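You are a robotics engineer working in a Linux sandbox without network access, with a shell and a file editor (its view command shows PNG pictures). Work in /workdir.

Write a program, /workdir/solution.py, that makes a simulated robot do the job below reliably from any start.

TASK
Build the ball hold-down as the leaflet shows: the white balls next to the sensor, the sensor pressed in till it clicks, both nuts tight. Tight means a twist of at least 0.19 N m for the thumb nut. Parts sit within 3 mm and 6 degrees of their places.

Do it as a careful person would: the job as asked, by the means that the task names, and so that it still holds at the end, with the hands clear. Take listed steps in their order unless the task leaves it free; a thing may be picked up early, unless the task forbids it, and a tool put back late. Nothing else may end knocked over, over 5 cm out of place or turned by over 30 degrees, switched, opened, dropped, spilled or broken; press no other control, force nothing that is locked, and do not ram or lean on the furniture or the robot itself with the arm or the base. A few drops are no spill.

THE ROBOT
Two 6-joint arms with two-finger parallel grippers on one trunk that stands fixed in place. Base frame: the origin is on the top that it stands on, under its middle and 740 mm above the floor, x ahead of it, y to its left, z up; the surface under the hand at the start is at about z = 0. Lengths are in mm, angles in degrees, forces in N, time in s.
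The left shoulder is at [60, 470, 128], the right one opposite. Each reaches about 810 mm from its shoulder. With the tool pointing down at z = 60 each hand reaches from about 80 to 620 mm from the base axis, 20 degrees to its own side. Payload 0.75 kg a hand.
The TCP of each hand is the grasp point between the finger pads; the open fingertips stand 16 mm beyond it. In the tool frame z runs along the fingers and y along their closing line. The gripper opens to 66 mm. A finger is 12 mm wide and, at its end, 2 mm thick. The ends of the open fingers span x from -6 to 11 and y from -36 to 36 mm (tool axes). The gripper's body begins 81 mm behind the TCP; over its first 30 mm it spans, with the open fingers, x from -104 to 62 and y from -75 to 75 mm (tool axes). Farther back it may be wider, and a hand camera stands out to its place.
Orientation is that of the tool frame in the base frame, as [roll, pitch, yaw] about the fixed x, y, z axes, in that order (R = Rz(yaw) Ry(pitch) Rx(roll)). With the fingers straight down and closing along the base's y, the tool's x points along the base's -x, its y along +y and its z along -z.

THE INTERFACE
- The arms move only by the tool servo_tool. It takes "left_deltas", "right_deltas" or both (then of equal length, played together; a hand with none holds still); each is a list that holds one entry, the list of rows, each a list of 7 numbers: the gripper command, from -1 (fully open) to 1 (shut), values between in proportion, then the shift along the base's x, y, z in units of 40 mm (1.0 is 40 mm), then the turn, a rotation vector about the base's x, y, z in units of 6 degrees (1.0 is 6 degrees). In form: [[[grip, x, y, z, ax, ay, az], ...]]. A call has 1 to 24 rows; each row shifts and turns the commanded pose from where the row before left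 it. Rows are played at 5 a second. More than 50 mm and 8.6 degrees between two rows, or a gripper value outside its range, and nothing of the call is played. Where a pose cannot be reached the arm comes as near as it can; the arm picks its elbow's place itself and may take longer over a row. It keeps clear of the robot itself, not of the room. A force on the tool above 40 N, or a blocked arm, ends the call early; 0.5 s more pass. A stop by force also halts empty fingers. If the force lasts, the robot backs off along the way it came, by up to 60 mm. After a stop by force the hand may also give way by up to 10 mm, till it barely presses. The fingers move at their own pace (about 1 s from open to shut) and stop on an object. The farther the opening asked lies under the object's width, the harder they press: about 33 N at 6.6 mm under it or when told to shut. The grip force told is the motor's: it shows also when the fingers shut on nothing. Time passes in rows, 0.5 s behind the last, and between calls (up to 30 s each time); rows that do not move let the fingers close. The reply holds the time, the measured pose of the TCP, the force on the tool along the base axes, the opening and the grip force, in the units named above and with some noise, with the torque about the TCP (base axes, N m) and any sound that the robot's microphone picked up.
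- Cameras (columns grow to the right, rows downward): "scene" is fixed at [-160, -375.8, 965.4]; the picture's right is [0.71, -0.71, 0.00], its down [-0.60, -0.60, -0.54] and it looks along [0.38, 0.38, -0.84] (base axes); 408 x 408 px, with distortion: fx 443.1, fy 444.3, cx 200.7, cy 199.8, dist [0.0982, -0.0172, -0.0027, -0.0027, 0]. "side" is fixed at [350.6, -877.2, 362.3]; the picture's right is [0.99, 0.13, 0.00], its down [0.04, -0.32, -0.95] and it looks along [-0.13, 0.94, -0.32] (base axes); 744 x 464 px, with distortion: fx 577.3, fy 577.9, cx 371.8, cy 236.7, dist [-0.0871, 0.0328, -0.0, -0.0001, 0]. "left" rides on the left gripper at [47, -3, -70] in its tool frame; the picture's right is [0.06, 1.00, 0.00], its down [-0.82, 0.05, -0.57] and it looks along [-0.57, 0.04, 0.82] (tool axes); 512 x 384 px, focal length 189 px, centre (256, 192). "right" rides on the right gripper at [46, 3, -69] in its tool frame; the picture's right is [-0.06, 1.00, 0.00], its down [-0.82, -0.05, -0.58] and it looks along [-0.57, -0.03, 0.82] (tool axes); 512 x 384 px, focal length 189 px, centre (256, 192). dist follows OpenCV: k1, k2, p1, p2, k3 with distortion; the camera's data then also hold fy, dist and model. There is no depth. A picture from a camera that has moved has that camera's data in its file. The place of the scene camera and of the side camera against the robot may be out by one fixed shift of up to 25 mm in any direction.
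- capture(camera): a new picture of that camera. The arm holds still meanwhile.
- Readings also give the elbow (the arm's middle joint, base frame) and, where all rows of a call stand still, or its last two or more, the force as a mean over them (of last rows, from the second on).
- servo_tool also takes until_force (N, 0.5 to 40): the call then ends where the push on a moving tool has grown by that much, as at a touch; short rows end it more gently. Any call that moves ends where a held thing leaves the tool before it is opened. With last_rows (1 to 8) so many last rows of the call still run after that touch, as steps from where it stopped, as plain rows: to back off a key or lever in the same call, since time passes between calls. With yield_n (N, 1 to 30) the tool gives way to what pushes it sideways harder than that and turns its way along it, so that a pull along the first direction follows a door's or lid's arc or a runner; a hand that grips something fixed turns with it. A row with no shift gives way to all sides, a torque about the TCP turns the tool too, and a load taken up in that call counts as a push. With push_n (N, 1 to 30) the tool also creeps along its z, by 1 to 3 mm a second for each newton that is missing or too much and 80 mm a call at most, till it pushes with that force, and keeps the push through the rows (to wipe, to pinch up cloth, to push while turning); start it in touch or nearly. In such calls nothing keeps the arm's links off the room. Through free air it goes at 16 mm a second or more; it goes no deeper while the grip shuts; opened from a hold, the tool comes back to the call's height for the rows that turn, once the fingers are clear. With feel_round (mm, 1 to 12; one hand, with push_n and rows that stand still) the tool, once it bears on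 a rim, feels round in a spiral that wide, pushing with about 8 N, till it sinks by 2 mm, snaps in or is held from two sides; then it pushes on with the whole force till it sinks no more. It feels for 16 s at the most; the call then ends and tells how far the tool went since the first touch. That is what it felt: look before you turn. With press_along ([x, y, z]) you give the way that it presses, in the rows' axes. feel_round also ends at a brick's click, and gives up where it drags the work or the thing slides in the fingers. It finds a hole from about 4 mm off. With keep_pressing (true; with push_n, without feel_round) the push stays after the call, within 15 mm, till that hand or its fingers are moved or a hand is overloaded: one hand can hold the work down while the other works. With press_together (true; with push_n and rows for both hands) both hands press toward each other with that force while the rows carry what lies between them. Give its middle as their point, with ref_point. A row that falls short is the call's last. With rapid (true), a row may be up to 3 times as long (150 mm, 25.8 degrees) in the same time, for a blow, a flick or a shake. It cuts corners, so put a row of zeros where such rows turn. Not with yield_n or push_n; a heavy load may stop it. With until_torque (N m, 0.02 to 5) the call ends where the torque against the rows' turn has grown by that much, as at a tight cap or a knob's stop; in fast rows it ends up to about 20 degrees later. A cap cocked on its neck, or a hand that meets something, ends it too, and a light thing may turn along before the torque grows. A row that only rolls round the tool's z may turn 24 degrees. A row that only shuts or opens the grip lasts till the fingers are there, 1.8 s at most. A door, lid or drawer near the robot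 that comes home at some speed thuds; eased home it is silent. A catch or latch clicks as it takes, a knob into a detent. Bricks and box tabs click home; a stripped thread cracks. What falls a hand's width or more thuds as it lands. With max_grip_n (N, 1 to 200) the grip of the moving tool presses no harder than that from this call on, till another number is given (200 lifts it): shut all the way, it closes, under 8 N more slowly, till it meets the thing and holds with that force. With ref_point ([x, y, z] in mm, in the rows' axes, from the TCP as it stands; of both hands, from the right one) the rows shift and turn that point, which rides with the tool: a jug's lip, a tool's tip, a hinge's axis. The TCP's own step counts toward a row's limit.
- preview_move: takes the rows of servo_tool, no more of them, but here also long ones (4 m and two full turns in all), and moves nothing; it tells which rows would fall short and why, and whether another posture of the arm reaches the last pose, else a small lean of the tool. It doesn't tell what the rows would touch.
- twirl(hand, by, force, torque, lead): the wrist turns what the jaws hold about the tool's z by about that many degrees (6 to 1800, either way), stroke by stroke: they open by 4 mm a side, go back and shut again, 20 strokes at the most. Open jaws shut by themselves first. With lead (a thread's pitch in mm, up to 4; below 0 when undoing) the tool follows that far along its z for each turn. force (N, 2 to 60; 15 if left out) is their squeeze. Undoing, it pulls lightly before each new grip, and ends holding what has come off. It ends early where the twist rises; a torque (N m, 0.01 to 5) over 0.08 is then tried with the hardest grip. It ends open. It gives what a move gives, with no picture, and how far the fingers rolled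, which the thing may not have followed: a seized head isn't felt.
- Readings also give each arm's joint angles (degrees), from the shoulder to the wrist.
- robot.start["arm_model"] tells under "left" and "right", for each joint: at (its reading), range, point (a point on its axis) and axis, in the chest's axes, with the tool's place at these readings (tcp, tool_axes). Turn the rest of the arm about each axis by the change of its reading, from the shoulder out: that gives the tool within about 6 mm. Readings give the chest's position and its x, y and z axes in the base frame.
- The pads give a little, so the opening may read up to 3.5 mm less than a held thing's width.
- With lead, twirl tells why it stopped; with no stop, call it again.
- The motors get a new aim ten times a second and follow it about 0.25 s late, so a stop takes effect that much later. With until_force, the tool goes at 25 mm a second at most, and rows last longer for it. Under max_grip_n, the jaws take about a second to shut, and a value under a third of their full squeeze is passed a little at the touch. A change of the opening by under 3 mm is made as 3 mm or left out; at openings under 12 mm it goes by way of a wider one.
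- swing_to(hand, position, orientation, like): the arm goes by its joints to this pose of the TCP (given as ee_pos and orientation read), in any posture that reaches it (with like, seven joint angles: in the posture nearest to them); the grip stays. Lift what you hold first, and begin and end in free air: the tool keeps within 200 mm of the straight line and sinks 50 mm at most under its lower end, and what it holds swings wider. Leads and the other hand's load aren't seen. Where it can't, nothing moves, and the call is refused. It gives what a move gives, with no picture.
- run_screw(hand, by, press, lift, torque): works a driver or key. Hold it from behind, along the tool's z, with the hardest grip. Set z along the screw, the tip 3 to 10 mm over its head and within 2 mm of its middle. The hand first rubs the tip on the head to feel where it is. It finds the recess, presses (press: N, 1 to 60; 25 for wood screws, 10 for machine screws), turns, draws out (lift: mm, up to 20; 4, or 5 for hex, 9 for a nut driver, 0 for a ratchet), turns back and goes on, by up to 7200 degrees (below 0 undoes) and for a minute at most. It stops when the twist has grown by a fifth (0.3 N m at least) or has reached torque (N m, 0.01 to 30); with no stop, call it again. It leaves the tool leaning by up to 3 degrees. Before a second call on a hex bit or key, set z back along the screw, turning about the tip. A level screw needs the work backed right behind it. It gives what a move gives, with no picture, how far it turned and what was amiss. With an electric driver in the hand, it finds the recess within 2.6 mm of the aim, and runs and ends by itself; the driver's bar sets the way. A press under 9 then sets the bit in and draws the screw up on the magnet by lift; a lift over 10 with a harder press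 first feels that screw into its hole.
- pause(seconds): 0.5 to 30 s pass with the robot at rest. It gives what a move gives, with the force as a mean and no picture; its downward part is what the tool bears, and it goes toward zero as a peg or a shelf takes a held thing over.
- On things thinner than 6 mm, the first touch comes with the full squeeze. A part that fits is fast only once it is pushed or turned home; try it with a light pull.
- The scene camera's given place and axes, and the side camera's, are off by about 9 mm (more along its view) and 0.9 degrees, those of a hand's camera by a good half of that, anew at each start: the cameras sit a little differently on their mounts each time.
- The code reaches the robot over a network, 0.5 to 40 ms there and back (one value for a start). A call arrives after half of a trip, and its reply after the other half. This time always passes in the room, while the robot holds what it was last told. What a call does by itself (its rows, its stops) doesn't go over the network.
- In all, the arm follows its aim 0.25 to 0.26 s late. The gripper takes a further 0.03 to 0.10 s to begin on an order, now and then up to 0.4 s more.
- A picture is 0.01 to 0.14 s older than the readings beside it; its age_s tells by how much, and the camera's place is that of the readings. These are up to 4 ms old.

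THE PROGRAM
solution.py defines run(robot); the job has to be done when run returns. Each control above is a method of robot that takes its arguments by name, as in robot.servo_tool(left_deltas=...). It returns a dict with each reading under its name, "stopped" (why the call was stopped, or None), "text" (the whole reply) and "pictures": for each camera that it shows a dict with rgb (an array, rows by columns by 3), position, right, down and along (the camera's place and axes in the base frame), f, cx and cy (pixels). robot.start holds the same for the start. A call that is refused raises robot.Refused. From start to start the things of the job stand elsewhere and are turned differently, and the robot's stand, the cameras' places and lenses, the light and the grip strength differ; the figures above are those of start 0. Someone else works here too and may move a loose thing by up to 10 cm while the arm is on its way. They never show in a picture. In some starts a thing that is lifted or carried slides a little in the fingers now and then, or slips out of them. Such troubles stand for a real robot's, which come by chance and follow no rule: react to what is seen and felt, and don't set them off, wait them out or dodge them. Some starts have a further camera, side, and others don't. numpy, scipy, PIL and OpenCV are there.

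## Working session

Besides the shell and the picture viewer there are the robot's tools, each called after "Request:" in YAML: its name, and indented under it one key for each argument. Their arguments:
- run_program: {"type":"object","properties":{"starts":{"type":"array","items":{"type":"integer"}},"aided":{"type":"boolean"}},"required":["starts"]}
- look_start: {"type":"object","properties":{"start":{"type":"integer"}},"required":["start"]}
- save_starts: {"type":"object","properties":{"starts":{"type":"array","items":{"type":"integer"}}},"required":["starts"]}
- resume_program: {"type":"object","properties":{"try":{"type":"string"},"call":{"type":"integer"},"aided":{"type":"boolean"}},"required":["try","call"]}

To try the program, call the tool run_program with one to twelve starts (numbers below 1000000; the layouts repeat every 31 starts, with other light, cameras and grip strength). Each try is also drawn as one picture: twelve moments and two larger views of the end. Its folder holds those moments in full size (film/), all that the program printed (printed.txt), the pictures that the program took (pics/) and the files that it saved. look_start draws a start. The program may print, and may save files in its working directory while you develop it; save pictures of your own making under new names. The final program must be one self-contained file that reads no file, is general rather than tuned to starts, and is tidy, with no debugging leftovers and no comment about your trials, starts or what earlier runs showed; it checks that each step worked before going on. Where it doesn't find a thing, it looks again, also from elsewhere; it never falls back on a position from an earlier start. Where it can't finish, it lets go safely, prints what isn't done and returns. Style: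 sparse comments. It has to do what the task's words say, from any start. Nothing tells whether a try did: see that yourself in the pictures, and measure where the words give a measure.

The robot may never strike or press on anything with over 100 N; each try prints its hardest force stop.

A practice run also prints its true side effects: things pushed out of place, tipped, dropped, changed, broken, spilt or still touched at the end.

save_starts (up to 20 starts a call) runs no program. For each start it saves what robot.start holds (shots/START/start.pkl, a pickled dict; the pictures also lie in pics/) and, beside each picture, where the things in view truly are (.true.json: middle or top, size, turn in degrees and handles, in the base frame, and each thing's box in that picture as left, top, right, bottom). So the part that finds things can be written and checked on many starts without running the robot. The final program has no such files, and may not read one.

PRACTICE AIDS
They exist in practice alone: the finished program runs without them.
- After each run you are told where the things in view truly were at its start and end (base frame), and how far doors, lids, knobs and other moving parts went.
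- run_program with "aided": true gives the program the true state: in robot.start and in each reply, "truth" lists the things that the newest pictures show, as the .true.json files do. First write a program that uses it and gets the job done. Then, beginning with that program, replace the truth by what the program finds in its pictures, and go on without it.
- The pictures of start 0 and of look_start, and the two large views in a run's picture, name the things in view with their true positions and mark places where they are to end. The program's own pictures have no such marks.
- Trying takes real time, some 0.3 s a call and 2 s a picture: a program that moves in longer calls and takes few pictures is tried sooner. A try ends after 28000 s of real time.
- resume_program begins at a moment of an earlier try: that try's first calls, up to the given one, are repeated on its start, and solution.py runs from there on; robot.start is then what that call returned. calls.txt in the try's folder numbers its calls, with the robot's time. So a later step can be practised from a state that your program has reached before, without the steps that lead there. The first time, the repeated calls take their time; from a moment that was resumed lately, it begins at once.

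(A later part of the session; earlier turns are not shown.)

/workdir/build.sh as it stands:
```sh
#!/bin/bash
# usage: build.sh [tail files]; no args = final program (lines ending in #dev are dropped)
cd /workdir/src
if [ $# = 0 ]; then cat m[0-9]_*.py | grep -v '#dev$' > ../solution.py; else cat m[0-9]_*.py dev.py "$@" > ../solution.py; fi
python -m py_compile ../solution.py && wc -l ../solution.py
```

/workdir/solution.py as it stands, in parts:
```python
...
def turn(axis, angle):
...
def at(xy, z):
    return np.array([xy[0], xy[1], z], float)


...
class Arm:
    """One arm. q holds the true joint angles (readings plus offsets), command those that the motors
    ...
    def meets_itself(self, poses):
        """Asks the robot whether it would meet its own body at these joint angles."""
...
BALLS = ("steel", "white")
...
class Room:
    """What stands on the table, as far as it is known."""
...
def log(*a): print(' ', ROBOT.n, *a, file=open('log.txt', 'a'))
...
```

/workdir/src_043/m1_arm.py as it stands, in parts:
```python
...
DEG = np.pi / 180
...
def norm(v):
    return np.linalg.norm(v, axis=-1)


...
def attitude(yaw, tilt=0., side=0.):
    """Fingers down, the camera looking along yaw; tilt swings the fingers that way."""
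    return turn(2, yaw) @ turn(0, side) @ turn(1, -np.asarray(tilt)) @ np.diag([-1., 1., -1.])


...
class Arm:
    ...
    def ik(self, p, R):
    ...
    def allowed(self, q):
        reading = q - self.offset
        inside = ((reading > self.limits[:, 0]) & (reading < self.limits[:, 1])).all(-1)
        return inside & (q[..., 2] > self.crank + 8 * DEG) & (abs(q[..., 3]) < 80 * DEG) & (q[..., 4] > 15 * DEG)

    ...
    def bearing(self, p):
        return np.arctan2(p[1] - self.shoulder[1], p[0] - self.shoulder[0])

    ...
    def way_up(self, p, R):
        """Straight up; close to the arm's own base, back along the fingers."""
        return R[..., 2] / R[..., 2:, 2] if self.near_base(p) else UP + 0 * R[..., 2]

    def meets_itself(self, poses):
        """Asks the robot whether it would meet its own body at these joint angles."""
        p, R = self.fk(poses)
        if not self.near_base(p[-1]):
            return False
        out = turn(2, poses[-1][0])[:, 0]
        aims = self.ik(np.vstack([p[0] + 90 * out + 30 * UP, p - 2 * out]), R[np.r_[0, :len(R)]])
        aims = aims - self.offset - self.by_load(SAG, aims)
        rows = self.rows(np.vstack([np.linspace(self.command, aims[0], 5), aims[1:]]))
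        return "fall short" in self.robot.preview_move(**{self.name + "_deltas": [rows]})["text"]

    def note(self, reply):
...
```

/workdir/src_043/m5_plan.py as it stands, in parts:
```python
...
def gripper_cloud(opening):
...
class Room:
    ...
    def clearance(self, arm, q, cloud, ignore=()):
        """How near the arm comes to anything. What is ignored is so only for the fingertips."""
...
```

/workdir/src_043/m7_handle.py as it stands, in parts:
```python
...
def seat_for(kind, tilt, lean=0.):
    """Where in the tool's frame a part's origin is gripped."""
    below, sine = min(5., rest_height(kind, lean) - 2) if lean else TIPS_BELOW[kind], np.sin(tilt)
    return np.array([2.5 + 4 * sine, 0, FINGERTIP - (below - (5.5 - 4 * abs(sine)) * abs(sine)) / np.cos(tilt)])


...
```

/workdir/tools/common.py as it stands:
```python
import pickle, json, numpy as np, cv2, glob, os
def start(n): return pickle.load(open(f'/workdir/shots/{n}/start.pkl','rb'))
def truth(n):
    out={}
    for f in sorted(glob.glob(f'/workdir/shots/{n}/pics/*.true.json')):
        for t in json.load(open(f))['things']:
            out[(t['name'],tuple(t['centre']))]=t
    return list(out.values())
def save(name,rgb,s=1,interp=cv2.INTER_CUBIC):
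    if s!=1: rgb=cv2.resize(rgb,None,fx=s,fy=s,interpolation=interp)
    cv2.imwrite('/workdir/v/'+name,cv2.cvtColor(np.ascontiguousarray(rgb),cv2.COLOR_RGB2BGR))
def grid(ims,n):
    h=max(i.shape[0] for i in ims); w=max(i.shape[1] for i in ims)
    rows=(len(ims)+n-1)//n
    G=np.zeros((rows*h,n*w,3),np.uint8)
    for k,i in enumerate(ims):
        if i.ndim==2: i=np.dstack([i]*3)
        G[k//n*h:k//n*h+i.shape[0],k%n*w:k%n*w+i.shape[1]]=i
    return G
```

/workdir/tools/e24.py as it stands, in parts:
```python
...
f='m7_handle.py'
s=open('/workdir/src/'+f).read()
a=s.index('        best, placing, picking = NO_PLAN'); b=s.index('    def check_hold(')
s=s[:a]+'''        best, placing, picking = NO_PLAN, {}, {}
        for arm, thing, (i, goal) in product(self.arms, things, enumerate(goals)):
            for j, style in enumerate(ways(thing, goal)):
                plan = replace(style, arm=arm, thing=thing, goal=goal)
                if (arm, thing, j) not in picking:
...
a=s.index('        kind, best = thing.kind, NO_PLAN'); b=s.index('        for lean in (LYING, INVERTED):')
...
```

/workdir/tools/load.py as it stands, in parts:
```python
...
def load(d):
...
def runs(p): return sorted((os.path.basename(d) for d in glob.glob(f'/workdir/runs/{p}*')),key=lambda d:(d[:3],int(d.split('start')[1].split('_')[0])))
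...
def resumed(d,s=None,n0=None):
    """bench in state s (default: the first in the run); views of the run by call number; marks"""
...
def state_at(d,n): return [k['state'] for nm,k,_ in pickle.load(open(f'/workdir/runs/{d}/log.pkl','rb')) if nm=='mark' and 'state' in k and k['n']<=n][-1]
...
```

```bash
cd /workdir; cat tools/load.py tools/plan.py tools/pl3.py src/dev.py tools/ed.py; ls runs | tail -14
```

```text
from common import *
tile=grid
import time
exec(''.join(open(f).read() for f in sorted(glob.glob('/workdir/src/m[0-9]_*.py'))))
mark=lambda *a,**k:None
dump_state=lambda b:None
np.set_printoptions(suppress=True,linewidth=220,precision=2)
def unpack(r):
    r=dict(r); r['pictures']={k:{**p,'rgb':cv2.imdecode(p['rgb'],1)} for k,p in r.get('pictures',{}).items()}; return r
class R_: pass
def load(d):
    L=pickle.load(open(f'/workdir/runs/{d}/log.pkl','rb')); r=R_(); r.start=unpack(L[0][2]); r.log=L
    r.arms={h:Arm(r,h) for h in('left','right')}; r.views=[a.view_of(r.start['pictures'][h]) for h,a in r.arms.items()]; r.truth={}; n=0
    for v in r.views: v.moved=np.zeros(6); v.age=0; v.n=0
    for name,k,rep in L:
        if name not in('start','mark'): n+=1
        for t in rep.get('truth') or []: r.truth[(t['name'],tuple(t['centre']))]=t
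        if name=='capture':
            if k['camera'] in r.arms:
                a=r.arms[k['camera']]; p=unpack(rep)['pictures'][a.name]; v=a.view_of(p); v.moved=v.reading-(a.q-a.offset); v.age=p['age_s']; v.n=n; v.truth=rep.get('truth'); r.views.append(v)
        elif 'clock' in rep:
            for a in r.arms.values(): a.note(rep)
    r.truth=list(r.truth.values())
    c=[t for t in r.truth if t['name']=='ball carrier']
    if c: c=c[0]; yaw=c['yaw']*DEG; r.carrier=Frame(at(np.array(c['centre'])-19.5*turn(2,yaw)[:,0],26),yaw)
    return r
def runs(p): return sorted((os.path.basename(d) for d in glob.glob(f'/workdir/runs/{p}*')),key=lambda d:(d[:3],int(d.split('start')[1].split('_')[0])))
def calibrated(d):
    f=f'/workdir/v/cal_{d}.pkl'
    if os.path.exists(f): x,fr=pickle.load(open(f,'rb')); r=load(d); [a.recalibrate(y) for a,y in zip(r.arms.values(),x)]; r.found=Frame(*fr)
    else:
        r=load(d); S=[]
        for v in r.views[:24]:
            sc,fr=spot_plate(v); si=fr and plate_sighting(v,fr.facing(r.carrier.yaw))
            if si: S.append(si)
        r.found,mis=calibrate(list(r.arms.values()),S,r.carrier); print(d,mis.round(1),r.found.origin-r.carrier.origin)
        pickle.dump(([np.r_[a.offset,a.mount[0]-a.drawn_mount[0],log_rot(a.drawn_mount[1].T@a.mount[1])] for a in r.arms.values()],(r.found.origin,r.found.yaw)),open(f,'wb'))
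    for v in r.views: v.place()
    return r
def old005():
    L=pickle.load(open('/workdir/runs/005_start0/log.pkl','rb')); r=R_(); r.start=start(0); r.arms={h:Arm(r,h) for h in('left','right')}; V={}; S=[]
    r.carrier=Frame(np.array([332,59.5,26.]),-90*DEG)
    for e in L:
        if e['kind']=='cap' and e['h'] in r.arms:
            a=r.arms[e['h']]; a.note(e['r']); v=V[e['n']]=a.view_of(e['pictures'][e['h']]); sc,fr=spot_plate(v); si=fr and plate_sighting(v,fr.facing(r.carrier.yaw))
            if si: S.append(si)
    r.found,mis=calibrate(list(r.arms.values()),S,r.carrier)
    for v in V.values(): v.place()
    r.V=V; return r
def overlay(v,outl,c,half=45,s=4,img=None):
    u=v.project(c); x0,y0=int(u[0])-half,int(u[1])-half
    im=v.rgb if img is None else np.dstack([np.clip(img,0,255).astype(np.uint8)]*3)
    im=cv2.warpAffine(im,np.array([[s,0,-x0*s],[0,s,-y0*s]],float),(2*half*s,2*half*s),flags=cv2.INTER_CUBIC); im=np.clip(im*1.25,0,255).astype(np.uint8)
    for o in outl:
        a,b,t,n=hull_walk(o)
        for p in ((o[a]*(1-t)+o[b]*t)-[x0,y0])*s: cv2.circle(im,(int(round(p[0])),int(round(p[1]))),1,(255,0,0),-1)
    return im
def loaded(d):
    """a run with its calibration as the program had it"""
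    r=load(d); s=[k['state'] for n,k,_ in r.log if n=='mark' and k['tag']=='state'][0]
    for a,x in zip(r.arms.values(),s['arms']): a.q=a.q-a.offset+x['offset']; a.offset=x['offset']; a.mount=x['mount']
    for v in r.views: v.place()
    r.state=s; r.found=Frame(*s['carrier']); r.V={v.n:v for v in r.views}; return r
def label(im,t): im=np.ascontiguousarray(im).copy(); cv2.putText(im,str(t),(3,14),0,.5,(255,255,0)); return im
def pics(d,crop=None,s=1,gain=1.3,last=None,cols=4,name='a.png'):
    L=pickle.load(open(f'/workdir/runs/{d}/log.pkl','rb')); n=0; ims=[]
    for nm,k,rep in L:
        if nm not in('start','mark'): n+=1
        if nm=='capture':
            im=list(unpack(rep)['pictures'].values())[0]['rgb']
            if crop: im=im[crop[1]:crop[3],crop[0]:crop[2]]
            ims.append((n,cv2.resize(np.clip(im*gain,0,255).astype(np.uint8),None,fx=s,fy=s,interpolation=cv2.INTER_CUBIC)))
    if last is not None: ims=[x for x in ims if x[0] in last] if isinstance(last,(list,tuple,range)) else ims[-last:]
    save(name,tile([label(i,n) for n,i in ims],cols))
exec(open('/workdir/src/dev.py').read()); log=lambda *a:None; np.set_printoptions(suppress=True,linewidth=220,precision=2)
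def state_of(d,i=-1): return [k['state'] for n,k,_ in pickle.load(open(f'/workdir/runs/{d}/log.pkl','rb')) if n=='mark' and 'state' in k][i]
def resumed(d,s=None,n0=None):
    """bench in state s (default: the first in the run); views of the run by call number; marks"""
    L=pickle.load(open(f'/workdir/runs/{d}/log.pkl','rb')); b=load_state(None,s or state_of(d,0)); b.V={}; b.marks=[]; b.replies={}; n=n0 or 0
    for nm,k,rep in L:
        if nm=='mark': b.marks.append(k); continue
        if nm=='start': continue
        n+=1; b.replies[n]=(nm,k,rep)
        if nm=='capture':
            for a in b.arms:
                if a.name==k['camera']: b.V[n]=a.view_of(unpack(rep)['pictures'][a.name]); b.V[n].truth=rep.get('truth')
        elif 'clock' in rep:
            for a in b.arms: a.note(rep)
    return b
def calls(d,lo,hi,b=None,names=()):
    b=b or resumed(d); ms={}
    for m in b.marks: ms.setdefault(m['n'],[]).append(m)
    for n in range(lo,hi+1):
        if n not in b.replies: break
        nm,k,rep=b.replies[n]
        if nm=='servo_tool':
            h='left' if 'left_deltas' in k else 'right'; a=b.arms[h=='right']; a.note(rep); p,R=a.pose()
            print(n,h[0],len(k[h+'_deltas'][0]),*[f'{x}={y}' for x,y in k.items() if 'deltas' not in x and 'along' not in x],'tips',np.round(p+R@[3,0,16],1),'tilt %.0f'%(np.arccos(-R[2,2])/DEG),'F',rep[h+'_wrist_force'],'w',rep[h+'_gripper_width'],rep.get('heard') or '',rep['stopped'] or '',*[(t['centre'],t['tilt']) for t in rep.get('truth') or [] if any(x in t['name'] for x in names)])
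        else: print(n,nm,*k.values())
        for m in [m for m in ms.get(n,[]) if m['tag']!='plate']: print('     ',*[f'{x}={np.round(y,2) if not isinstance(y,(str,dict,bool,np.bool_)) and y is not None else y}' for x,y in m.items() if x not in('state','held','n')])
def show(b,ns,crop=None,s=1,cols=3,gain=1.3):
    ims=[]
    for n in ns:
        if n in b.V:
            im=b.V[n].rgb
            if crop: im=im[crop[1]:crop[3],crop[0]:crop[2]]
            ims.append(label(cv2.resize(np.clip(im*gain,0,255).astype(np.uint8),None,fx=s,fy=s,interpolation=cv2.INTER_CUBIC),n))
    save('a.png',tile(ims,min(cols,len(ims))))
def state_at(d,n): return [k['state'] for nm,k,_ in pickle.load(open(f'/workdir/runs/{d}/log.pkl','rb')) if nm=='mark' and 'state' in k and k['n']<=n][-1]
truths=lambda *a:''
def verbose():
    global log; log=lambda *a:print('    ',*a)
from load import *
import sys,collections
NM={'ball cup':'cup','steel ball':'steel','nylon ball':'white','thumb nut':'nut','ball cover':'cover'}
Arm.meets_itself=lambda a,q:False
class Sim(Job):
    def travel(s,arm,goal,load=None):
        if s.busy not in (None,arm): s.travel(s.busy,s.home(s.busy))
        s.busy=arm; c=gripper_cloud(arm.opening); s.room.route(arm,goal,c if load is None else np.vstack([c,load])); arm.q=arm.meant=goal
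    def overlook(s,*a): raise DeadEnd('no plan')
    def pick(s,plan):
        arm,t,R=plan.arm,plan.thing,plan.picks; arm.opening=OPEN; s.picks+=1
        s.travel(arm,arm.ik(t.p-R@plan.seat+HOVER*arm.way_up(t.p,R),R)); s.room.forget(t); s.held,s.plan=Thing(t.kind,plan.seat,R.T@t.R),plan; arm.opening=0; arm.width=plan.span
        s.tilts.append((t.kind,round(np.arccos(-R[2,2])/DEG))); return True
    def set_down(s,plan):
        R=s.carry(plan); t=Thing(s.held.kind,plan.goal.p,R@s.held.R,trust=2); t.R=leaning(t.yaw,plan.goal.lean); s.room.things.append(t); s.held=None
def states():
    f='/workdir/v/states.pkl'; S=pickle.load(open(f,'rb')) if os.path.exists(f) else {}
    for d in runs('0'):
        n=int(d.split('start')[1].split('_')[0])%31
        if n in S or not(int(d[:3])>=32 or d[:3]=='008'): continue
        if d[:3]=='008':
            r=calibrated(d); b=Job.__new__(Job); b.arms=list(r.arms.values()); b.busy=b.arms[1]; b.room=room=Room(); room.carrier=toward_bracket(r.found,r.views); room.leaflet=spot_leaflet(r.views,r.found); V=r.views[2:]
        else:
            try: b=resumed(d)
            except Exception: continue
            room=b.room; room.things=[]; V=list(b.V.values())[:22]
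        for v in V: room.follow_tray(v)
        for v in V: room.update(v)
        S[n]=dump_state(b); pickle.dump(S,open(f,'wb'))
    return S
def simulate(st,seed,kinds=PLACES):
    b=load_state(None,pickle.loads(pickle.dumps(st))); b.__class__=Sim; b.picks=0; b.tilts=[]; rng=np.random.default_rng(seed)
    for a in b.arms: a.q=a.meant=b.home(a)
    if seed:
        for t in b.room.things:
            if t.kind in('sensor','nut','cover') or rng.random()<.3:
                for _ in range(30):
                    o=Thing(t.kind,t.p+at(rng.normal(0,45,2).clip(-75,75),0),turn(2,rng.uniform(0,6.3))@t.R)
                    if t.kind in BALLS: o.p[2]=12.5
                    if all(b.room.distance(at(p,8)[None],(t,'table'))>r+15 for p,r,_ in o.posts()): t.p,t.R=o.p,o.R; break
    for kind in PLACES:
        while b.vacant(kind):
            if kind not in kinds:
                b.room.things=[t for t in b.room.things if t.kind!=kind]; b.room.fitted.append(Thing(kind,np.array(b.vacant(kind)[0]),np.eye(3))); continue
            try:
                plan=b.fetch(kind,b.goals(kind)); b.carry(plan); b.held=None; b.room.fitted.append(Thing(kind,np.array(plan.goal.place),np.eye(3)))
            except Trouble as e:
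                return b,'%s %s leaflet %s'%(e,[(t.p.round().tolist(),b.room.leaflet.local(t.p).round().tolist()[:2],round(t.yaw/DEG)) for t in b.room.things if t.kind==kind][:2],(b.room.leaflet.origin.round(),round(b.room.leaflet.yaw/DEG)))
    sw=[max(np.ptp(b.sweep(a,at(p,52)))/DEG for a in b.arms) for p in b.room.carrier.world(STUDS)]
    return b,'ok sweeps %s'%np.round(sw)
if __name__=='__main__':
    for n,st in sorted(states().items()):
        for seed in eval(sys.argv[1]):
            t=time.time(); b,r=simulate(st,seed and seed*100+n,sys.argv[2].split(',') if len(sys.argv)>2 else PLACES)
            if not seed or not r.startswith('ok'): print(n,seed,b.picks,'%.0fs'%(time.time()-t),r,flush=True)
from plan import *
Sim.clear_doubts=lambda s,k:None
verbose()
def go(d,n,kind,ns,near):
    b=resumed(d,state_at(d,n)); b.held=None; b.room.things=[t for t in b.room.things if t.kind!=kind]
    t=find_stray([b.V[i] for i in ns],kind,np.array(near,float),b.room.others()); b.room.admit(t); print(d,t.p,t.lean/DEG,t.yaw/DEG,b.room.carrier.local(t.p),b.room.carrier.yaw/DEG)
    b.__class__=Sim; b.picks=0; b.tilts=[]
    for a in b.arms: a.q=a.meant=b.home(a)
    t0=time.time()
    try: p=b.fetch(kind,b.goals(kind)); print('ok',b.tilts,p.cost)
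    except Trouble as e: print('FAIL',e)
    print('%.0fs'%(time.time()-t0))
go('038_start58',376,'nut',[375,388,390],(231,47,13))
go('038_start56',156,'cup',[154,158,166],(217,179,38))
go('038_start57',138,'cup',[135,141,151],(327,263,13))
go('037_start51',339,'nut',[336,338,340],(414,-89,13))

# ================================================================ dev harness
import pickle as _pk, time as _time, traceback as _tb
np.set_printoptions(suppress=True, linewidth=200, precision=1)
def _pack(r):
    r = dict(r); r.pop('text', None) if len(r.get('text', '')) < 0 else None
    r['pictures'] = {k: {**p, 'rgb': cv2.imencode('.png', p['rgb'])[1]} for k, p in (r.get('pictures') or {}).items()}
    return r
class Proxy:
    def __init__(s, robot):
        global mark; mark = s.mark
        s._r = robot; s.start = robot.start; s.Refused = robot.Refused; s.log = [('start', {}, _pack(robot.start))]; s.n = globals().get("CALL0", 0); s.truth = robot.start.get('truth')
    def __getattr__(s, name):
        if name.startswith('_'): raise AttributeError(name)
        def call(**k):
            r = getattr(s._r, name)(**k); s.n += 1; s.log.append((name, k, _pack(r)))
            if r.get('truth'): s.truth = r['truth']
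            return r
        return call
    def mark(s, tag, **k): s.log.append(('mark', dict(tag=tag, n=s.n, **k), {}))
    def save(s): _pk.dump(s.log, open('log.pkl', 'wb'))
def dump_state(b):
    th = lambda t: dict(vars(t)); fr = lambda f: (f.origin, f.yaw)
    return _pk.loads(_pk.dumps(dict(arms=[{k: v for k, v in vars(a).items() if k not in ('robot', 'reply')} for a in b.arms], busy=b.busy and b.busy.name, held=b.held and th(b.held),
        leaflet=fr(b.room.leaflet), carrier=fr(b.room.carrier), tray=b.room.tray and fr(b.room.tray), brown=b.room.brown, boxes=b.room.box_fronts, things=[th(t) for t in b.room.things], fitted=[th(t) for t in b.room.fitted])))
def load_state(robot, s):
    b = Job.__new__(Job); b.arms = []; b.room = Room()
    for d in s['arms']:
        a = Arm.__new__(Arm); a.mishaps = []; a.tints = []; vars(a).update(d); a.robot = robot; b.arms.append(a)
    b.busy = {a.name: a for a in b.arms}.get(s['busy']); b.held = s['held'] and Thing(**s['held'])
    b.room.leaflet = Frame(*s['leaflet']); b.room.carrier = Frame(*s['carrier']); b.room.tray = Frame(*s['tray']) if 'brown' in s and s['tray'] else None; b.room.brown = s.get('brown', b.room.brown); b.room.box_fronts = s.get('boxes', b.room.box_fronts)
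    b.room.surveyed = True; b.room.things = [Thing(**t) for t in s['things']]; b.room.fitted = [Thing(**t) for t in s['fitted']]
    return b
def short(r): return {k: (np.round(v, 2).tolist() if not isinstance(v, (str, type(None))) else v) for k, v in r.items() if k not in ('pictures', 'truth', 'text') and not any(w in k for w in ('joint', 'elbow', 'chest', 'ee_pos', 'orient'))}
def said(r): return ' | '.join(l for l in r['text'].split('\n') if not l.startswith(('left_', 'right_', 'chest', 'clock')))[:400]
def tr(robot, *names): print('  truth', [(t['name'], t['centre'], t['yaw'], t['tilt']) for t in robot.truth or [] if any(n in t['name'] for n in names)])
def log(*a): print(' ', ROBOT.n, *a, file=open('log.txt', 'a'))
def truths(name): return ' '.join('[%d %d %d y%d t%d]' % (*t['centre'], t['yaw'], t['tilt']) for t in ROBOT.truth or [] if name in t['name'])
_run = run
def run(robot):
    global ROBOT, Job
    ROBOT = Proxy(robot)
    if 'STATE' in globals():
        job = load_state(ROBOT, STATE); job.sensor_clicked = True; rest = job.steps()[FIRST_STEP:]; job.steps = lambda: rest; Job = lambda robot: job
    try: _run(ROBOT)
    except Exception: _tb.print_exc()
    finally: ROBOT.save()
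def sub(f,a,b):
    f='/workdir/src/'+f; s=open(f).read(); assert s.count(a)==1,(f,a,s.count(a)); open(f,'w').write(s.replace(a,b))
042_start73
042_start9
043_start104
043_start105
043_start119
043_start82
043_start83
043_start85
043_start87
043_start88
043_start89
043_start91
043_start93
043_start97
```

```bash
cd /workdir/tools; cat > q1.py <<'E'
from load import *
b=resumed('043_start85')
import collections
C=collections.Counter()
k0=0
for n,(nm,k,rep) in b.replies.items():
    if nm=='preview_move':
        t=rep['text']
        if 'fall short' in t and k0<4: print(n,list(k),t[:900]); k0+=1
        import re
        C[re.sub(r'[-\d.]+','#',t)[:300]]+=1
for t,c in C.most_common(8): print(c,t)
E
python q1.py; grep -E "twists" ../runs/043_start82/log.txt | cut -c1-150; cat ../runs/043_start85/printed.txt | head -30
```

```text
246 ['right_deltas'] right hand would fall short: row 7 (row 7: the arm would meet the robot's body; short by 5.0 mm and 0.0 degrees; no clear posture reaches the last pose from here; it does with the tool turned by [-11.0, -4.0, 10.0] degrees about the base axes)
247 ['right_deltas'] right hand would fall short: row 7 (row 7: the arm would meet the robot's body; short by 5.0 mm and 0.0 degrees; no clear posture reaches the last pose from here; it does with the tool turned by [-11.0, -4.0, 10.0] degrees about the base axes)
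248 ['right_deltas'] right hand would fall short: row 7 (row 7: the arm would meet the robot's body; short by 5.0 mm and 0.0 degrees; no clear posture reaches the last pose from here; it does with the tool turned by [-11.0, -4.0, 10.0] degrees about the base axes)
249 ['right_deltas'] right hand would fall short: row 7 (row 7: the arm would meet the robot's body; short by 5.0 mm and 0.0 degrees; no clear posture reaches the last pose from here; it does with the tool turned by [-11.0, -4.0, 10.0] degrees about the base axes)
68 right hand would fall short: row # (row #: the arm would meet the robot's body; short by # mm and # degrees; no clear posture reaches the last pose from here; it does with the tool turned by [#, #, #] degrees about the base axes)
16 every row is in reach
  463 twists 0.09 0.13 0.17 0.18 0.21 0.14 0.13 0.12 0.12 0.05 0.11 0.15 best 0.196 
  485 twists 0.12 0.17 0.20 0.20 0.13 0.09 0.03 0.04 0.09 0.07 0.17 0.16 best 0.200 
  501 twists 0.21 0.19 0.14 0.15 0.08 0.01 0.02 0.12 0.16 0.17 0.14 0.08 best 0.200 
  520 twists 0.11 0.14 0.03 0.04 0.02 0.09 0.11 0.03 0.16 0.15 0.10 0.06 best 0.155 
  539 twists 0.10 0.05 -0.08 0.07 0.16 0.19 0.13 0.12 0.09 0.09 0.14 0.16 best 0.175 
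  558 twists 0.00 0.03 0.13 0.20 0.16 0.17 0.08 0.08 0.09 0.18 0.22 0.15 best 0.200 
  594 twists 0.10 0.06 0.12 0.18 0.22 0.19 0.15 0.12 0.10 0.09 0.07 0.16 best 0.205 
  613 twists 0.15 0.18 0.21 0.19 0.13 0.12 0.09 0.03 0.06 0.12 0.17 0.16 best 0.201 
  631 twists 0.20 0.19 0.16 0.11 0.09 0.02 0.09 0.12 0.16 0.17 0.11 0.12 best 0.195 
  648 twists 0.12 0.11 0.10 0.02 0.09 0.10 0.20 0.14 0.12 0.13 0.09 0.12 best 0.171 
  664 twists 0.07 0.03 0.07 0.11 0.19 0.17 0.14 0.11 0.08 0.12 0.15 0.21 best 0.181 
  682 twists 0.08 0.12 0.17 0.14 0.13 0.12 0.09 0.11 0.15 0.18 0.19 0.16 best 0.186 
  714 twists 0.23 0.07 0.08 0.08 0.08 0.07 0.16 0.16 0.18 0.19 0.03 0.11 best 0.185 
  732 twists 0.12 0.06 0.03 0.13 0.18 0.21 0.19 0.11 0.10 0.05 0.03 0.07 best 0.200 
  745 twists 0.06 0.12 0.18 0.23 0.18 0.11 0.09 0.07 best 0.204 
  765 twists 0.19 0.19 0.17 0.13 0.09 0.09 0.06 0.09 0.15 0.16 0.16 0.16 best 0.189 
  782 twists 0.14 0.14 0.11 0.04 0.07 0.03 0.15 0.15 0.14 0.16 0.08 0.05 best 0.151 
  799 twists 0.09 0.03 0.06 0.10 0.12 0.16 0.14 0.15 0.11 0.08 0.18 0.21 best 0.195 
  826 twists 0.10 0.20 0.11 0.14 0.09 0.09 0.07 0.15 0.18 0.20 0.17 0.11 best 0.190 
  844 twists 0.20 0.13 0.09 0.11 0.10 0.15 0.16 0.24 0.18 0.02 0.04 0.08 best 0.210 
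  863 twists 0.12 0.05 0.10 0.17 0.18 0.21 0.14 0.16 0.06 0.06 0.10 best 0.196 
  883 twists 0.10 0.13 0.17 0.19 0.08 0.15 0.10 0.05 0.07 0.11 0.12 0.15 best 0.179 
  900 twists 0.18 0.20 0.16 0.09 0.10 0.05 0.10 0.11 0.17 0.14 0.17 0.15 best 0.191 
  918 twists 0.16 0.12 0.07 0.08 0.04 0.09 0.16 0.18 0.09 0.12 0.12 0.09 best 0.170 
  1023 twists 0.08 0.13 0.17 0.17 0.21 0.25 0.14 0.15 best 0.230 
  1039 twists 0.13 0.20 0.21 0.22 0.16 0.04 0.10 0.05 0.05 0.07 0.17 0.14 best 0.216 
  1049 twists 0.21 0.23 0.18 0.13 0.08 best 0.221 
the white ball cannot be brought to its place
the white ball cannot be brought to its place
the white ball cannot be brought to its place
gave up on the white ball
not done: the white balls, the sensor, pressing the sensor home, the cover, the nuts, tightening the nuts
```

```bash
cd /workdir/runs/043_start82; ls; cat printed.txt | tail -20; grep stroke log.txt | cut -c1-100 | head -40; cat ../../tools/common.py | head -30
```

```text
calls.txt
film
film.png
log.pkl
log.txt
pics
printed.txt
solution.py
the sensor clicked home
a nut took a twist of 0.20 N m
a nut took a twist of 0.21 N m
a nut took a twist of 0.20 N m
a nut took a twist of 0.21 N m
a nut took a twist of 0.23 N m
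a nut did not take the full twist
not done: tightening the nuts
  348 stroke left -150..79 z 56.1 [-0.2 -0.1 -0.2] T 0.07 25.2 
  356 stroke left -150..79 z 55.2 [-0.7  0.4  1.6] T 0.05 25.2 
  369 stroke left -150..79 z 54.1 [-1.3  1.2 -1.4] T 0.08 24.8 
  378 stroke left -150..79 z 53.2 [-1.6  0.5  0.2] T 0.05 24.8 
  391 stroke left -150..79 z 52.3 [-0.7 -0.3 -0.8] T 0.05 24.8 
  400 stroke left -150..80 z 52.0 [-1.6  1.  -0.2] T 0.06 24.8 
  409 stroke left -150..80 z 52.0 [-0.2  0.2  1.4] T 0.06 24.8 
  421 stroke left -150..80 z 52.0 [ 0.4 -0.1 -0. ] T 0.03 24.5 
  431 stroke left -150..79 z 52.0 [0.5 0.1 0.7] T 0.03 24.5 
  440 stroke left -150..-37 z 52.0 [-0.6  1.5  0.1] T -0.15 24.8 
  571 stroke left -150..-73 z 52.0 [-12.7   2.2  -0.9] T 0.10 12.6 
  695 stroke left -150..-145 z 52.0 [-1.2 -1.7  3.5] T 0.16 24.5 
  808 stroke left -150..-145 z 52.0 [-0.   0.3 -0.2] T 0.25 24.8 
  932 stroke right -150..149 z 58.0 [-0.6 -2.  -1.5] T 0.04 24.8 
  946 stroke right -150..149 z 57.2 [-0.4 -1.4  0.9] T 0.06 25.2 
  957 stroke right -150..149 z 56.4 [ 0.2 -0.7 -1.3] T 0.04 24.8 
  968 stroke right -150..149 z 55.4 [-0.3  0.4  1. ] T 0.10 24.8 
  979 stroke right -150..150 z 54.5 [-0.5 -0.6 -2.3] T 0.04 24.8 
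  991 stroke right -150..149 z 53.7 [ 0.1 -0.3 -0. ] T 0.06 24.8 
  1000 stroke right -150..149 z 52.9 [-0.1 -0.1  0.1] T 0.04 25.2 
  1006 stroke right -150..-72 z 52.1 [-0.1 -0.3  1.6] T -0.10 24.5 
import pickle, json, numpy as np, cv2, glob, os
def start(n): return pickle.load(open(f'/workdir/shots/{n}/start.pkl','rb'))
def truth(n):
    out={}
    for f in sorted(glob.glob(f'/workdir/shots/{n}/pics/*.true.json')):
        for t in json.load(open(f))['things']:
            out[(t['name'],tuple(t['centre']))]=t
    return list(out.values())
def save(name,rgb,s=1,interp=cv2.INTER_CUBIC):
    if s!=1: rgb=cv2.resize(rgb,None,fx=s,fy=s,interpolation=interp)
    cv2.imwrite('/workdir/v/'+name,cv2.cvtColor(np.ascontiguousarray(rgb),cv2.COLOR_RGB2BGR))
def grid(ims,n):
    h=max(i.shape[0] for i in ims); w=max(i.shape[1] for i in ims)
    rows=(len(ims)+n-1)//n
    G=np.zeros((rows*h,n*w,3),np.uint8)
    for k,i in enumerate(ims):
        if i.ndim==2: i=np.dstack([i]*3)
        G[k//n*h:k//n*h+i.shape[0],k%n*w:k%n*w+i.shape[1]]=i
    return G
```

```bash
cd /workdir/tools; cat > tw1.py <<'E'
from load import *
import sys
for d in sys.argv[1:]:
    b=resumed(d); seq=[]; last={}
    free={'left':{1:[],-1:[]},'right':{1:[],-1:[]}}; G=[]; cur=[]
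    for n,(nm,k,rep) in b.replies.items():
        if nm!='servo_tool': continue
        h='left' if 'left_deltas' in k else 'right'; a=b.arms[h=='right']; q0=last.get(h); a.note(rep); last[h]=a.q.copy()
        rows=np.array(k[h+'_deltas'][0]); rz=-rows[:,6].sum()*6; mv=abs(rows[:,1:4]).sum()*40
        if q0 is None: continue
        if mv<1.5 and abs(rz)>2:
            if rep[h+'_gripper_width']>30 and abs(rz)>5: free[h][int(np.sign(rz))].append(a.twist)
            if abs(rz-3)<.3 and rep[h+'_gripper_width']<28: cur.append((a.q[5]/DEG,a.twist,rep[h+'_gripper_width'],rep[h+'_gripper_force'],h)); continue
        if cur: G.append(cur); cur=[]
    print(d,{h:{s:(len(v),round(np.mean(v),3),round(np.std(v),3)) for s,v in f.items() if v} for h,f in free.items()})
    for h in('left','right'):
        g=[c for c in G if c[0][4]==h and len(c)>=5]
        if not g: continue
        pk=[]; al=[]
        for c in g:
            t=np.array([x[1] for x in c]); s=np.convolve(t,[.25,.5,.25],'same'); i=s.argmax()
            al.append([t[i+j] if 0<=i+j<len(t) else np.nan for j in range(-4,5)])
        print('  ',h,len(g),'grip %.1f'%np.mean([x[3] for c in g for x in c]),np.nanmean(al,0).round(3))
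E
sed -i 's/precision=2)$/precision=3)/' load.py; python tw1.py 043_start82 043_start83 043_start89 043_start91 043_start93 043_start97 043_start104 043_start105 043_start119 2>&1 | sed 's/np.float64//g'; sed -i 's/precision=3)$/precision=2)/' load.py
```

```text
/workdir/tools/tw1.py:23: RuntimeWarning: Mean of empty slice
  print('  ',h,len(g),'grip %.1f'%np.mean([x[3] for c in g for x in c]),np.nanmean(al,0).round(3))
043_start82 {'left': {-1: (33, (-0.022), (0.027))}, 'right': {-1: (10, (-0.018), (0.024))}}
   left 24 grip 22.0 [0.12  0.11  0.156 0.207 0.234 0.199 0.15  0.134 0.117]
   right 3 grip 22.0 [0.171 0.211 0.191 0.247 0.271 0.22  0.187 0.101 0.141]
043_start83 {'left': {-1: (10, (-0.031), (0.017))}, 'right': {-1: (12, (-0.007), (0.018))}}
   left 3 grip 21.0 [0.145 0.171 0.186 0.248 0.253 0.233 0.221 0.183 0.173]
   right 5 grip 21.0 [0.135 0.177 0.178 0.224 0.256 0.227 0.19  0.156 0.154]
043_start89 {'left': {-1: (12, (-0.026), (0.022))}, 'right': {-1: (10, (-0.013), (0.017))}}
   left 5 grip 21.0 [0.122 0.148 0.198 0.241 0.267 0.226 0.192 0.155 0.122]
   right 2 grip 20.9 [  nan 0.192 0.243 0.262 0.285 0.25  0.229 0.209 0.161]
043_start91 {'left': {-1: (8, (-0.021), (0.013))}, 'right': {-1: (8, (-0.013), (0.021))}}
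   left 1 grip 31.9 [  nan 0.185 0.242 0.312 0.346 0.334 0.305 0.272 0.22 ]
   right 1 grip 32.1 [0.2   0.221 0.23  0.32  0.32  0.34  0.292 0.301 0.25 ]
043_start93 {'left': {-1: (11, (-0.012), (0.02))}, 'right': {-1: (10, (-0.018), (0.02))}}
   left 4 grip 27.0 [0.169 0.161 0.127 0.169 0.214 0.195 0.157 0.162 0.155]
   right 3 grip 26.9 [0.177 0.19  0.22  0.266 0.29  0.262 0.196 0.211 0.211]
043_start97 {'left': {-1: (8, (-0.012), (0.012))}, 'right': {-1: (8, (-0.02), (0.018))}}
   left 1 grip 28.9 [0.178 0.188 0.239 0.299 0.319 0.301 0.24  0.201   nan]
   right 1 grip 29.1 [0.24  0.27  0.27  0.33  0.32  0.3   0.26  0.211   nan]
043_start104 {'left': {-1: (9, (-0.012), (0.017))}, 'right': {-1: (8, (-0.01), (0.019))}}
   left 1 grip 31.9 [0.109 0.155 0.216 0.262 0.284 0.278   nan   nan   nan]
   right 1 grip 31.8 [0.21  0.27  0.299 0.298 0.338 0.297 0.269 0.195   nan]
043_start105 {'left': {-1: (9, (-0.018), (0.023))}, 'right': {-1: (18, (-0.012), (0.027))}}
   left 2 grip 31.0 [  nan 0.247 0.267 0.322 0.286 0.309 0.254 0.221 0.168]
   right 2 grip 31.1 [0.189 0.244 0.26  0.291 0.308 0.281 0.263 0.229 0.191]
043_start119 {'left': {}, 'right': {-1: (16, (-0.005), (0.021))}}
   right 2 grip 27.9 [0.207 0.244 0.288 0.298 0.347 0.317 0.284 0.294 0.186]
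```

View /workdir/runs/043_start82/film.png

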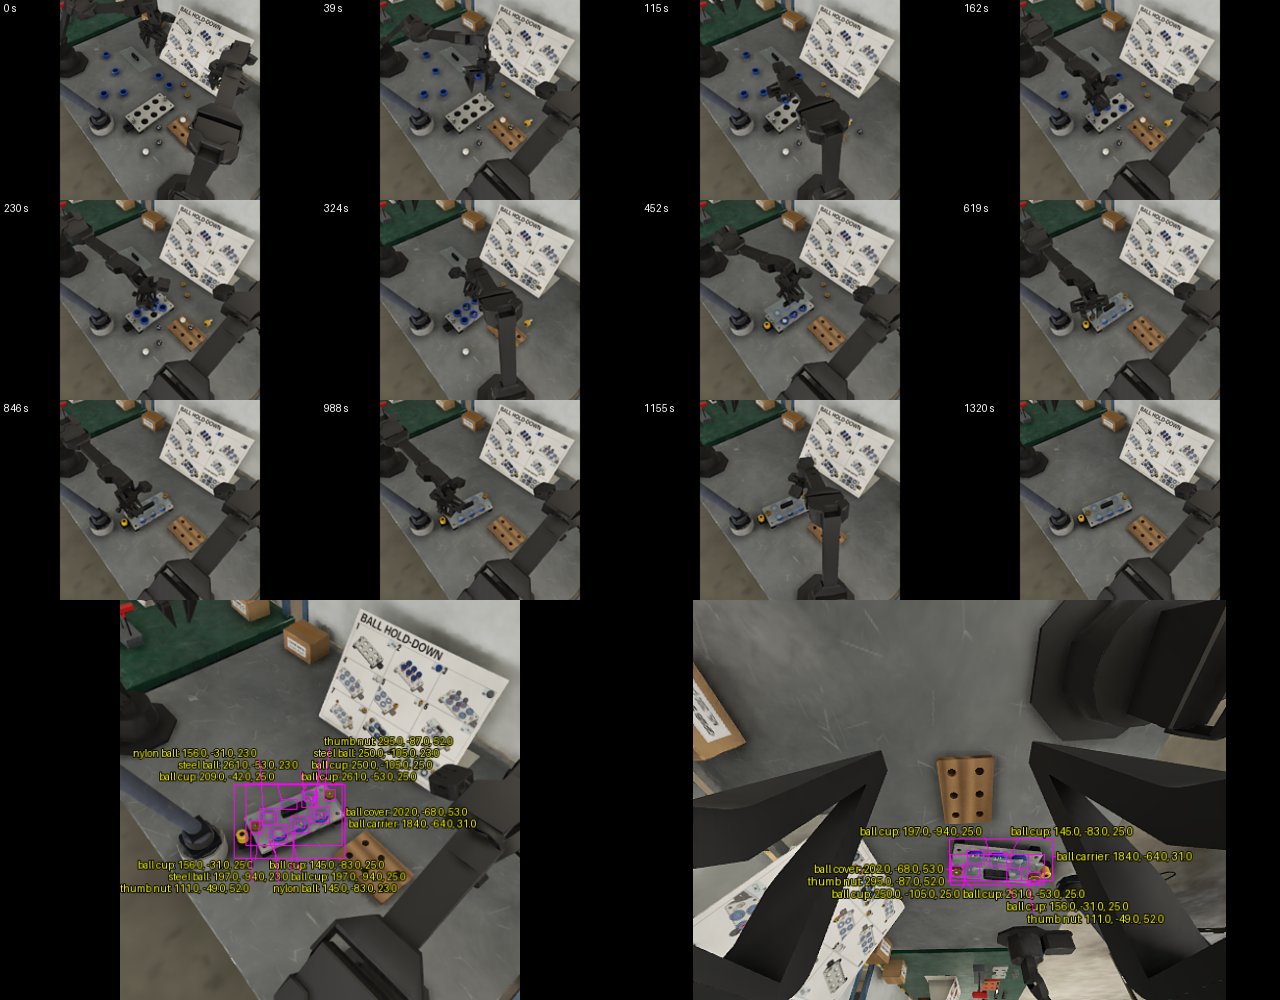

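```bash
cd /workdir/tools; cat > q2.py <<'E'
from load import *
d='043_start85'
b=resumed(d,state_at(d,300))
ns=[n for n,(nm,k,rep) in b.replies.items() if nm=='preview_move']
print([(n,'F' if 'fall short' in b.replies[n][2]['text'] else 'ok') for n in ns])
t=[t for t in b.room.things if t.kind=='white']; print([x.p for x in t]); t=t[-1] if t[-1].p[1]<-300 else t[0]
arm=b.arms[1]; print(arm.limits/DEG, arm.offset/DEG, arm.crank/DEG,arm.upper,arm.fore,arm.hand)
seat=seat_for('white',0.)
bear=arm.bearing(t.p)/DEG; print('bearing',bear)
for tilt in (0,15,30,42,55,-15,-30,-42):
    out=[]
    for yaw in np.arange(-180,180,20):
        R=attitude(yaw*DEG,tilt*DEG); h=np.array([50,12,0])[:,None]*arm.way_up(t.p,R)
        q=arm.ik(t.p-R@seat+h,np.array([R]*3)); ok=arm.allowed(q).all()
        if ok:
            c=b.room.clearance(arm,q,gripper_cloud(38),(t,'table')).min(); out.append('%d:%.0f'%(yaw,c))
    print(tilt,out)
for a in b.arms[:1]:
    for tilt in (0,15,30,42,55):
        R=attitude(a.bearing(t.p),tilt*DEG); q=a.ik(t.p-R@seat,R); print(tilt,q/DEG,a.allowed(q),norm(t.p-a.hand*R[:,2]-a.shoulder))
E
python q2.py
```

```text
[(49, 'ok'), (50, 'ok'), (67, 'ok'), (68, 'ok'), (85, 'ok'), (86, 'ok'), (101, 'ok'), (102, 'ok'), (117, 'ok'), (118, 'ok'), (134, 'ok'), (135, 'ok'), (139, 'ok'), (221, 'ok'), (240, 'ok'), (241, 'ok'), (246, 'F'), (247, 'F'), (248, 'F'), (249, 'F'), (250, 'F'), (251, 'F'), (252, 'F'), (253, 'F'), (254, 'F'), (255, 'F'), (256, 'F'), (257, 'F'), (258, 'F'), (259, 'F'), (260, 'F'), (261, 'F'), (262, 'F'), (263, 'F'), (264, 'F'), (265, 'F'), (266, 'F'), (267, 'F'), (268, 'F'), (269, 'F'), (279, 'F'), (280, 'F'), (281, 'F'), (282, 'F'), (283, 'F'), (284, 'F'), (285, 'F'), (286, 'F'), (287, 'F'), (288, 'F'), (289, 'F'), (290, 'F'), (291, 'F'), (292, 'F'),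 (293, 'F'), (294, 'F'), (295, 'F'), (296, 'F'), (297, 'F'), (298, 'F'), (299, 'F'), (300, 'F'), (309, 'F'), (310, 'F'), (311, 'F'), (312, 'F'), (313, 'F'), (314, 'F'), (315, 'F'), (316, 'F'), (317, 'F'), (318, 'F'), (319, 'F'), (320, 'F'), (321, 'F'), (322, 'F'), (323, 'F'), (324, 'F'), (325, 'F'), (326, 'F'), (327, 'F'), (328, 'F'), (329, 'F'), (330, 'F')]
[array([ 132.7 , -365.92,   12.5 ])]
[[-171.    171.  ]
 [-100.     66.  ]
 [  24.22  148.5 ]
 [-171.    171.  ]
 [-101.    122.  ]
 [-171.    171.  ]] [-0.43  0.11  0.26 -0.31  0.92 -2.1 ] 11.22025789719481 305.87410809024027 300.08417152525726 199.74688983811487
bearing 55.10233663081369
0 []
15 []
30 ['-160:-3', '-80:-3']
42 ['-180:-3', '-160:3', '-80:-2', '-60:-3']
55 ['-180:-3', '-160:-3', '-60:-1', '-40:-3', '160:-3']
-15 []
-30 ['20:15', '40:23', '60:23', '80:21', '100:2']
-42 ['0:-3', '20:-3', '40:-3', '60:-3', '80:-3', '100:6', '120:-2']
0 [-85.04  72.39  11.22   0.    96.39   0.  ] False 843.290437242798
15 [-85.04  72.41  11.22  -0.    81.36  -0.  ] False 791.1698413534598
30 [-85.04  73.55  11.22  -0.    65.23   0.  ] False 741.424839008889
42 [-85.04  75.34  11.22  -0.    51.44  -0.  ] False 706.1763136654354
55 [-85.04  78.19  11.22   0.    35.59   0.  ] False 675.4400877647458
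```

View /workdir/runs/043_start85/film.png

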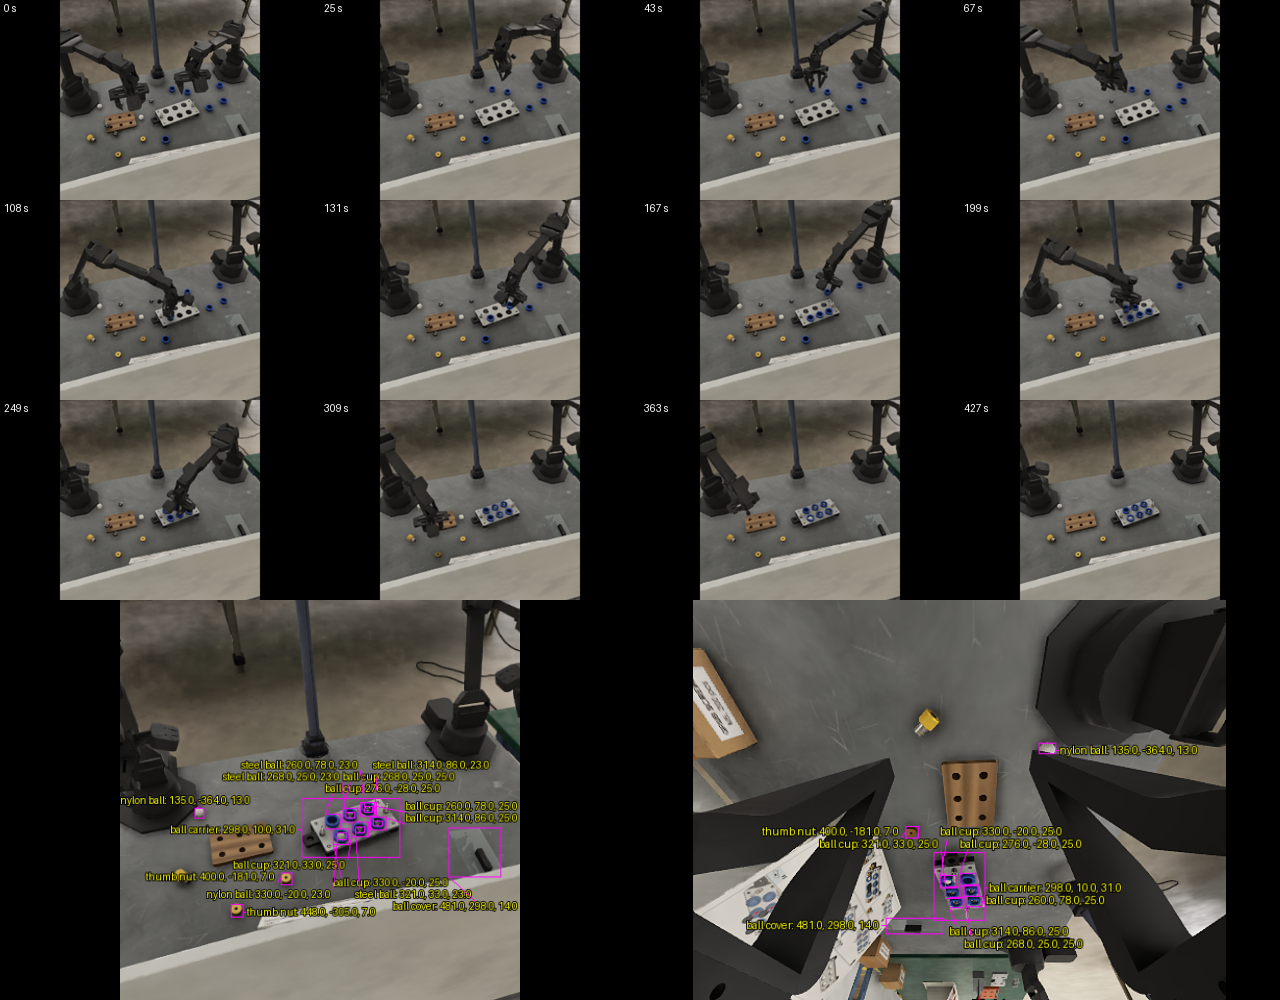

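```bash
cd /workdir/tools; cat > q3.py <<'E'
from load import *
import collections
S=collections.defaultdict(list)
for d in runs('03[6-9]')+runs('04'):
    try: L=pickle.load(open(f'/workdir/runs/{d}/log.pkl','rb'))
    except Exception: continue
    cur=None; n=0; prev=None
    for nm,k,rep in L:
        if nm=='mark':
            if k['tag']=='fetched': cur=k['kind'] if k['kind'] in BALLS else None
            continue
        if nm!='start': n+=1
        if nm=='servo_tool' and cur:
            h='left' if 'left_deltas' in k else 'right'; g=k[h+'_deltas'][0][0][0]
            if g<.9:
                R=Rotation.from_euler('xyz',rep[h+'_orientation'],degrees=True).as_matrix(); tilt=np.degrees(np.arctan2(-R[2,0],-R[2,2]))
                S[int(round(tilt/7.5)*7.5)].append((rep[h+'_gripper_width'],d,n)); cur=None
for t,v in sorted(S.items()): print(t,len(v),np.percentile([x[0] for x in v],[0,10,50,100]),[x for x in v if x[0]<27.5])
E
python q3.py
cat > ../src/x8.py <<'E'

def run(robot):
    arm = Arm(robot, "right"); seat = seat_for("white", 0.)
    arm.limits[2, 1] = 150 * DEG
    for r in (115, 128, 145):
        p = at(arm.shoulder[:2] + r * turn(2, 55 * DEG)[:2, 0], 12.5)
        for tilt in (-42, -36, -30, -24, -18, 24, 30, 36, 42):
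            out = []
            for yaw in (-60, -40, -20, 0, 20, 40, 60):
                R = attitude((55 + yaw + 180 * (tilt > 0)) * DEG, tilt * DEG)
                q = arm.ik(p - R @ seat + np.array([50, 12, 0])[:, None] * arm.way_up(p, R), np.array([R] * 3))
                if not arm.allowed(q).all(): out.append('  .  '); continue
                c = Room().clearance(arm, q, gripper_cloud(38), ("table",)).min()
                out.append('%s%4.0f' % ('X' if arm.meets_itself(q) else 'o', c))
            print(r, '%3d' % tilt, *out)
E
cd ..; cp solution.py /tmp/solution_043.py; ./build.sh x8.py
```

```text
-7 2 [29.   29.02 29.1  29.2 ] []
0 120 [27.7 28.5 29.2 30.1] []
15 73 [27.5 28.6 29.2 30.2] []
30 42 [28.5 28.6 29.3 29.7] []
37 4 [24.9  26.22 29.35 29.6 ] [(24.9, '043_start87', 259)]
45 3 [28.4  28.56 29.2  29.4 ] []
2244 ../solution.py
```

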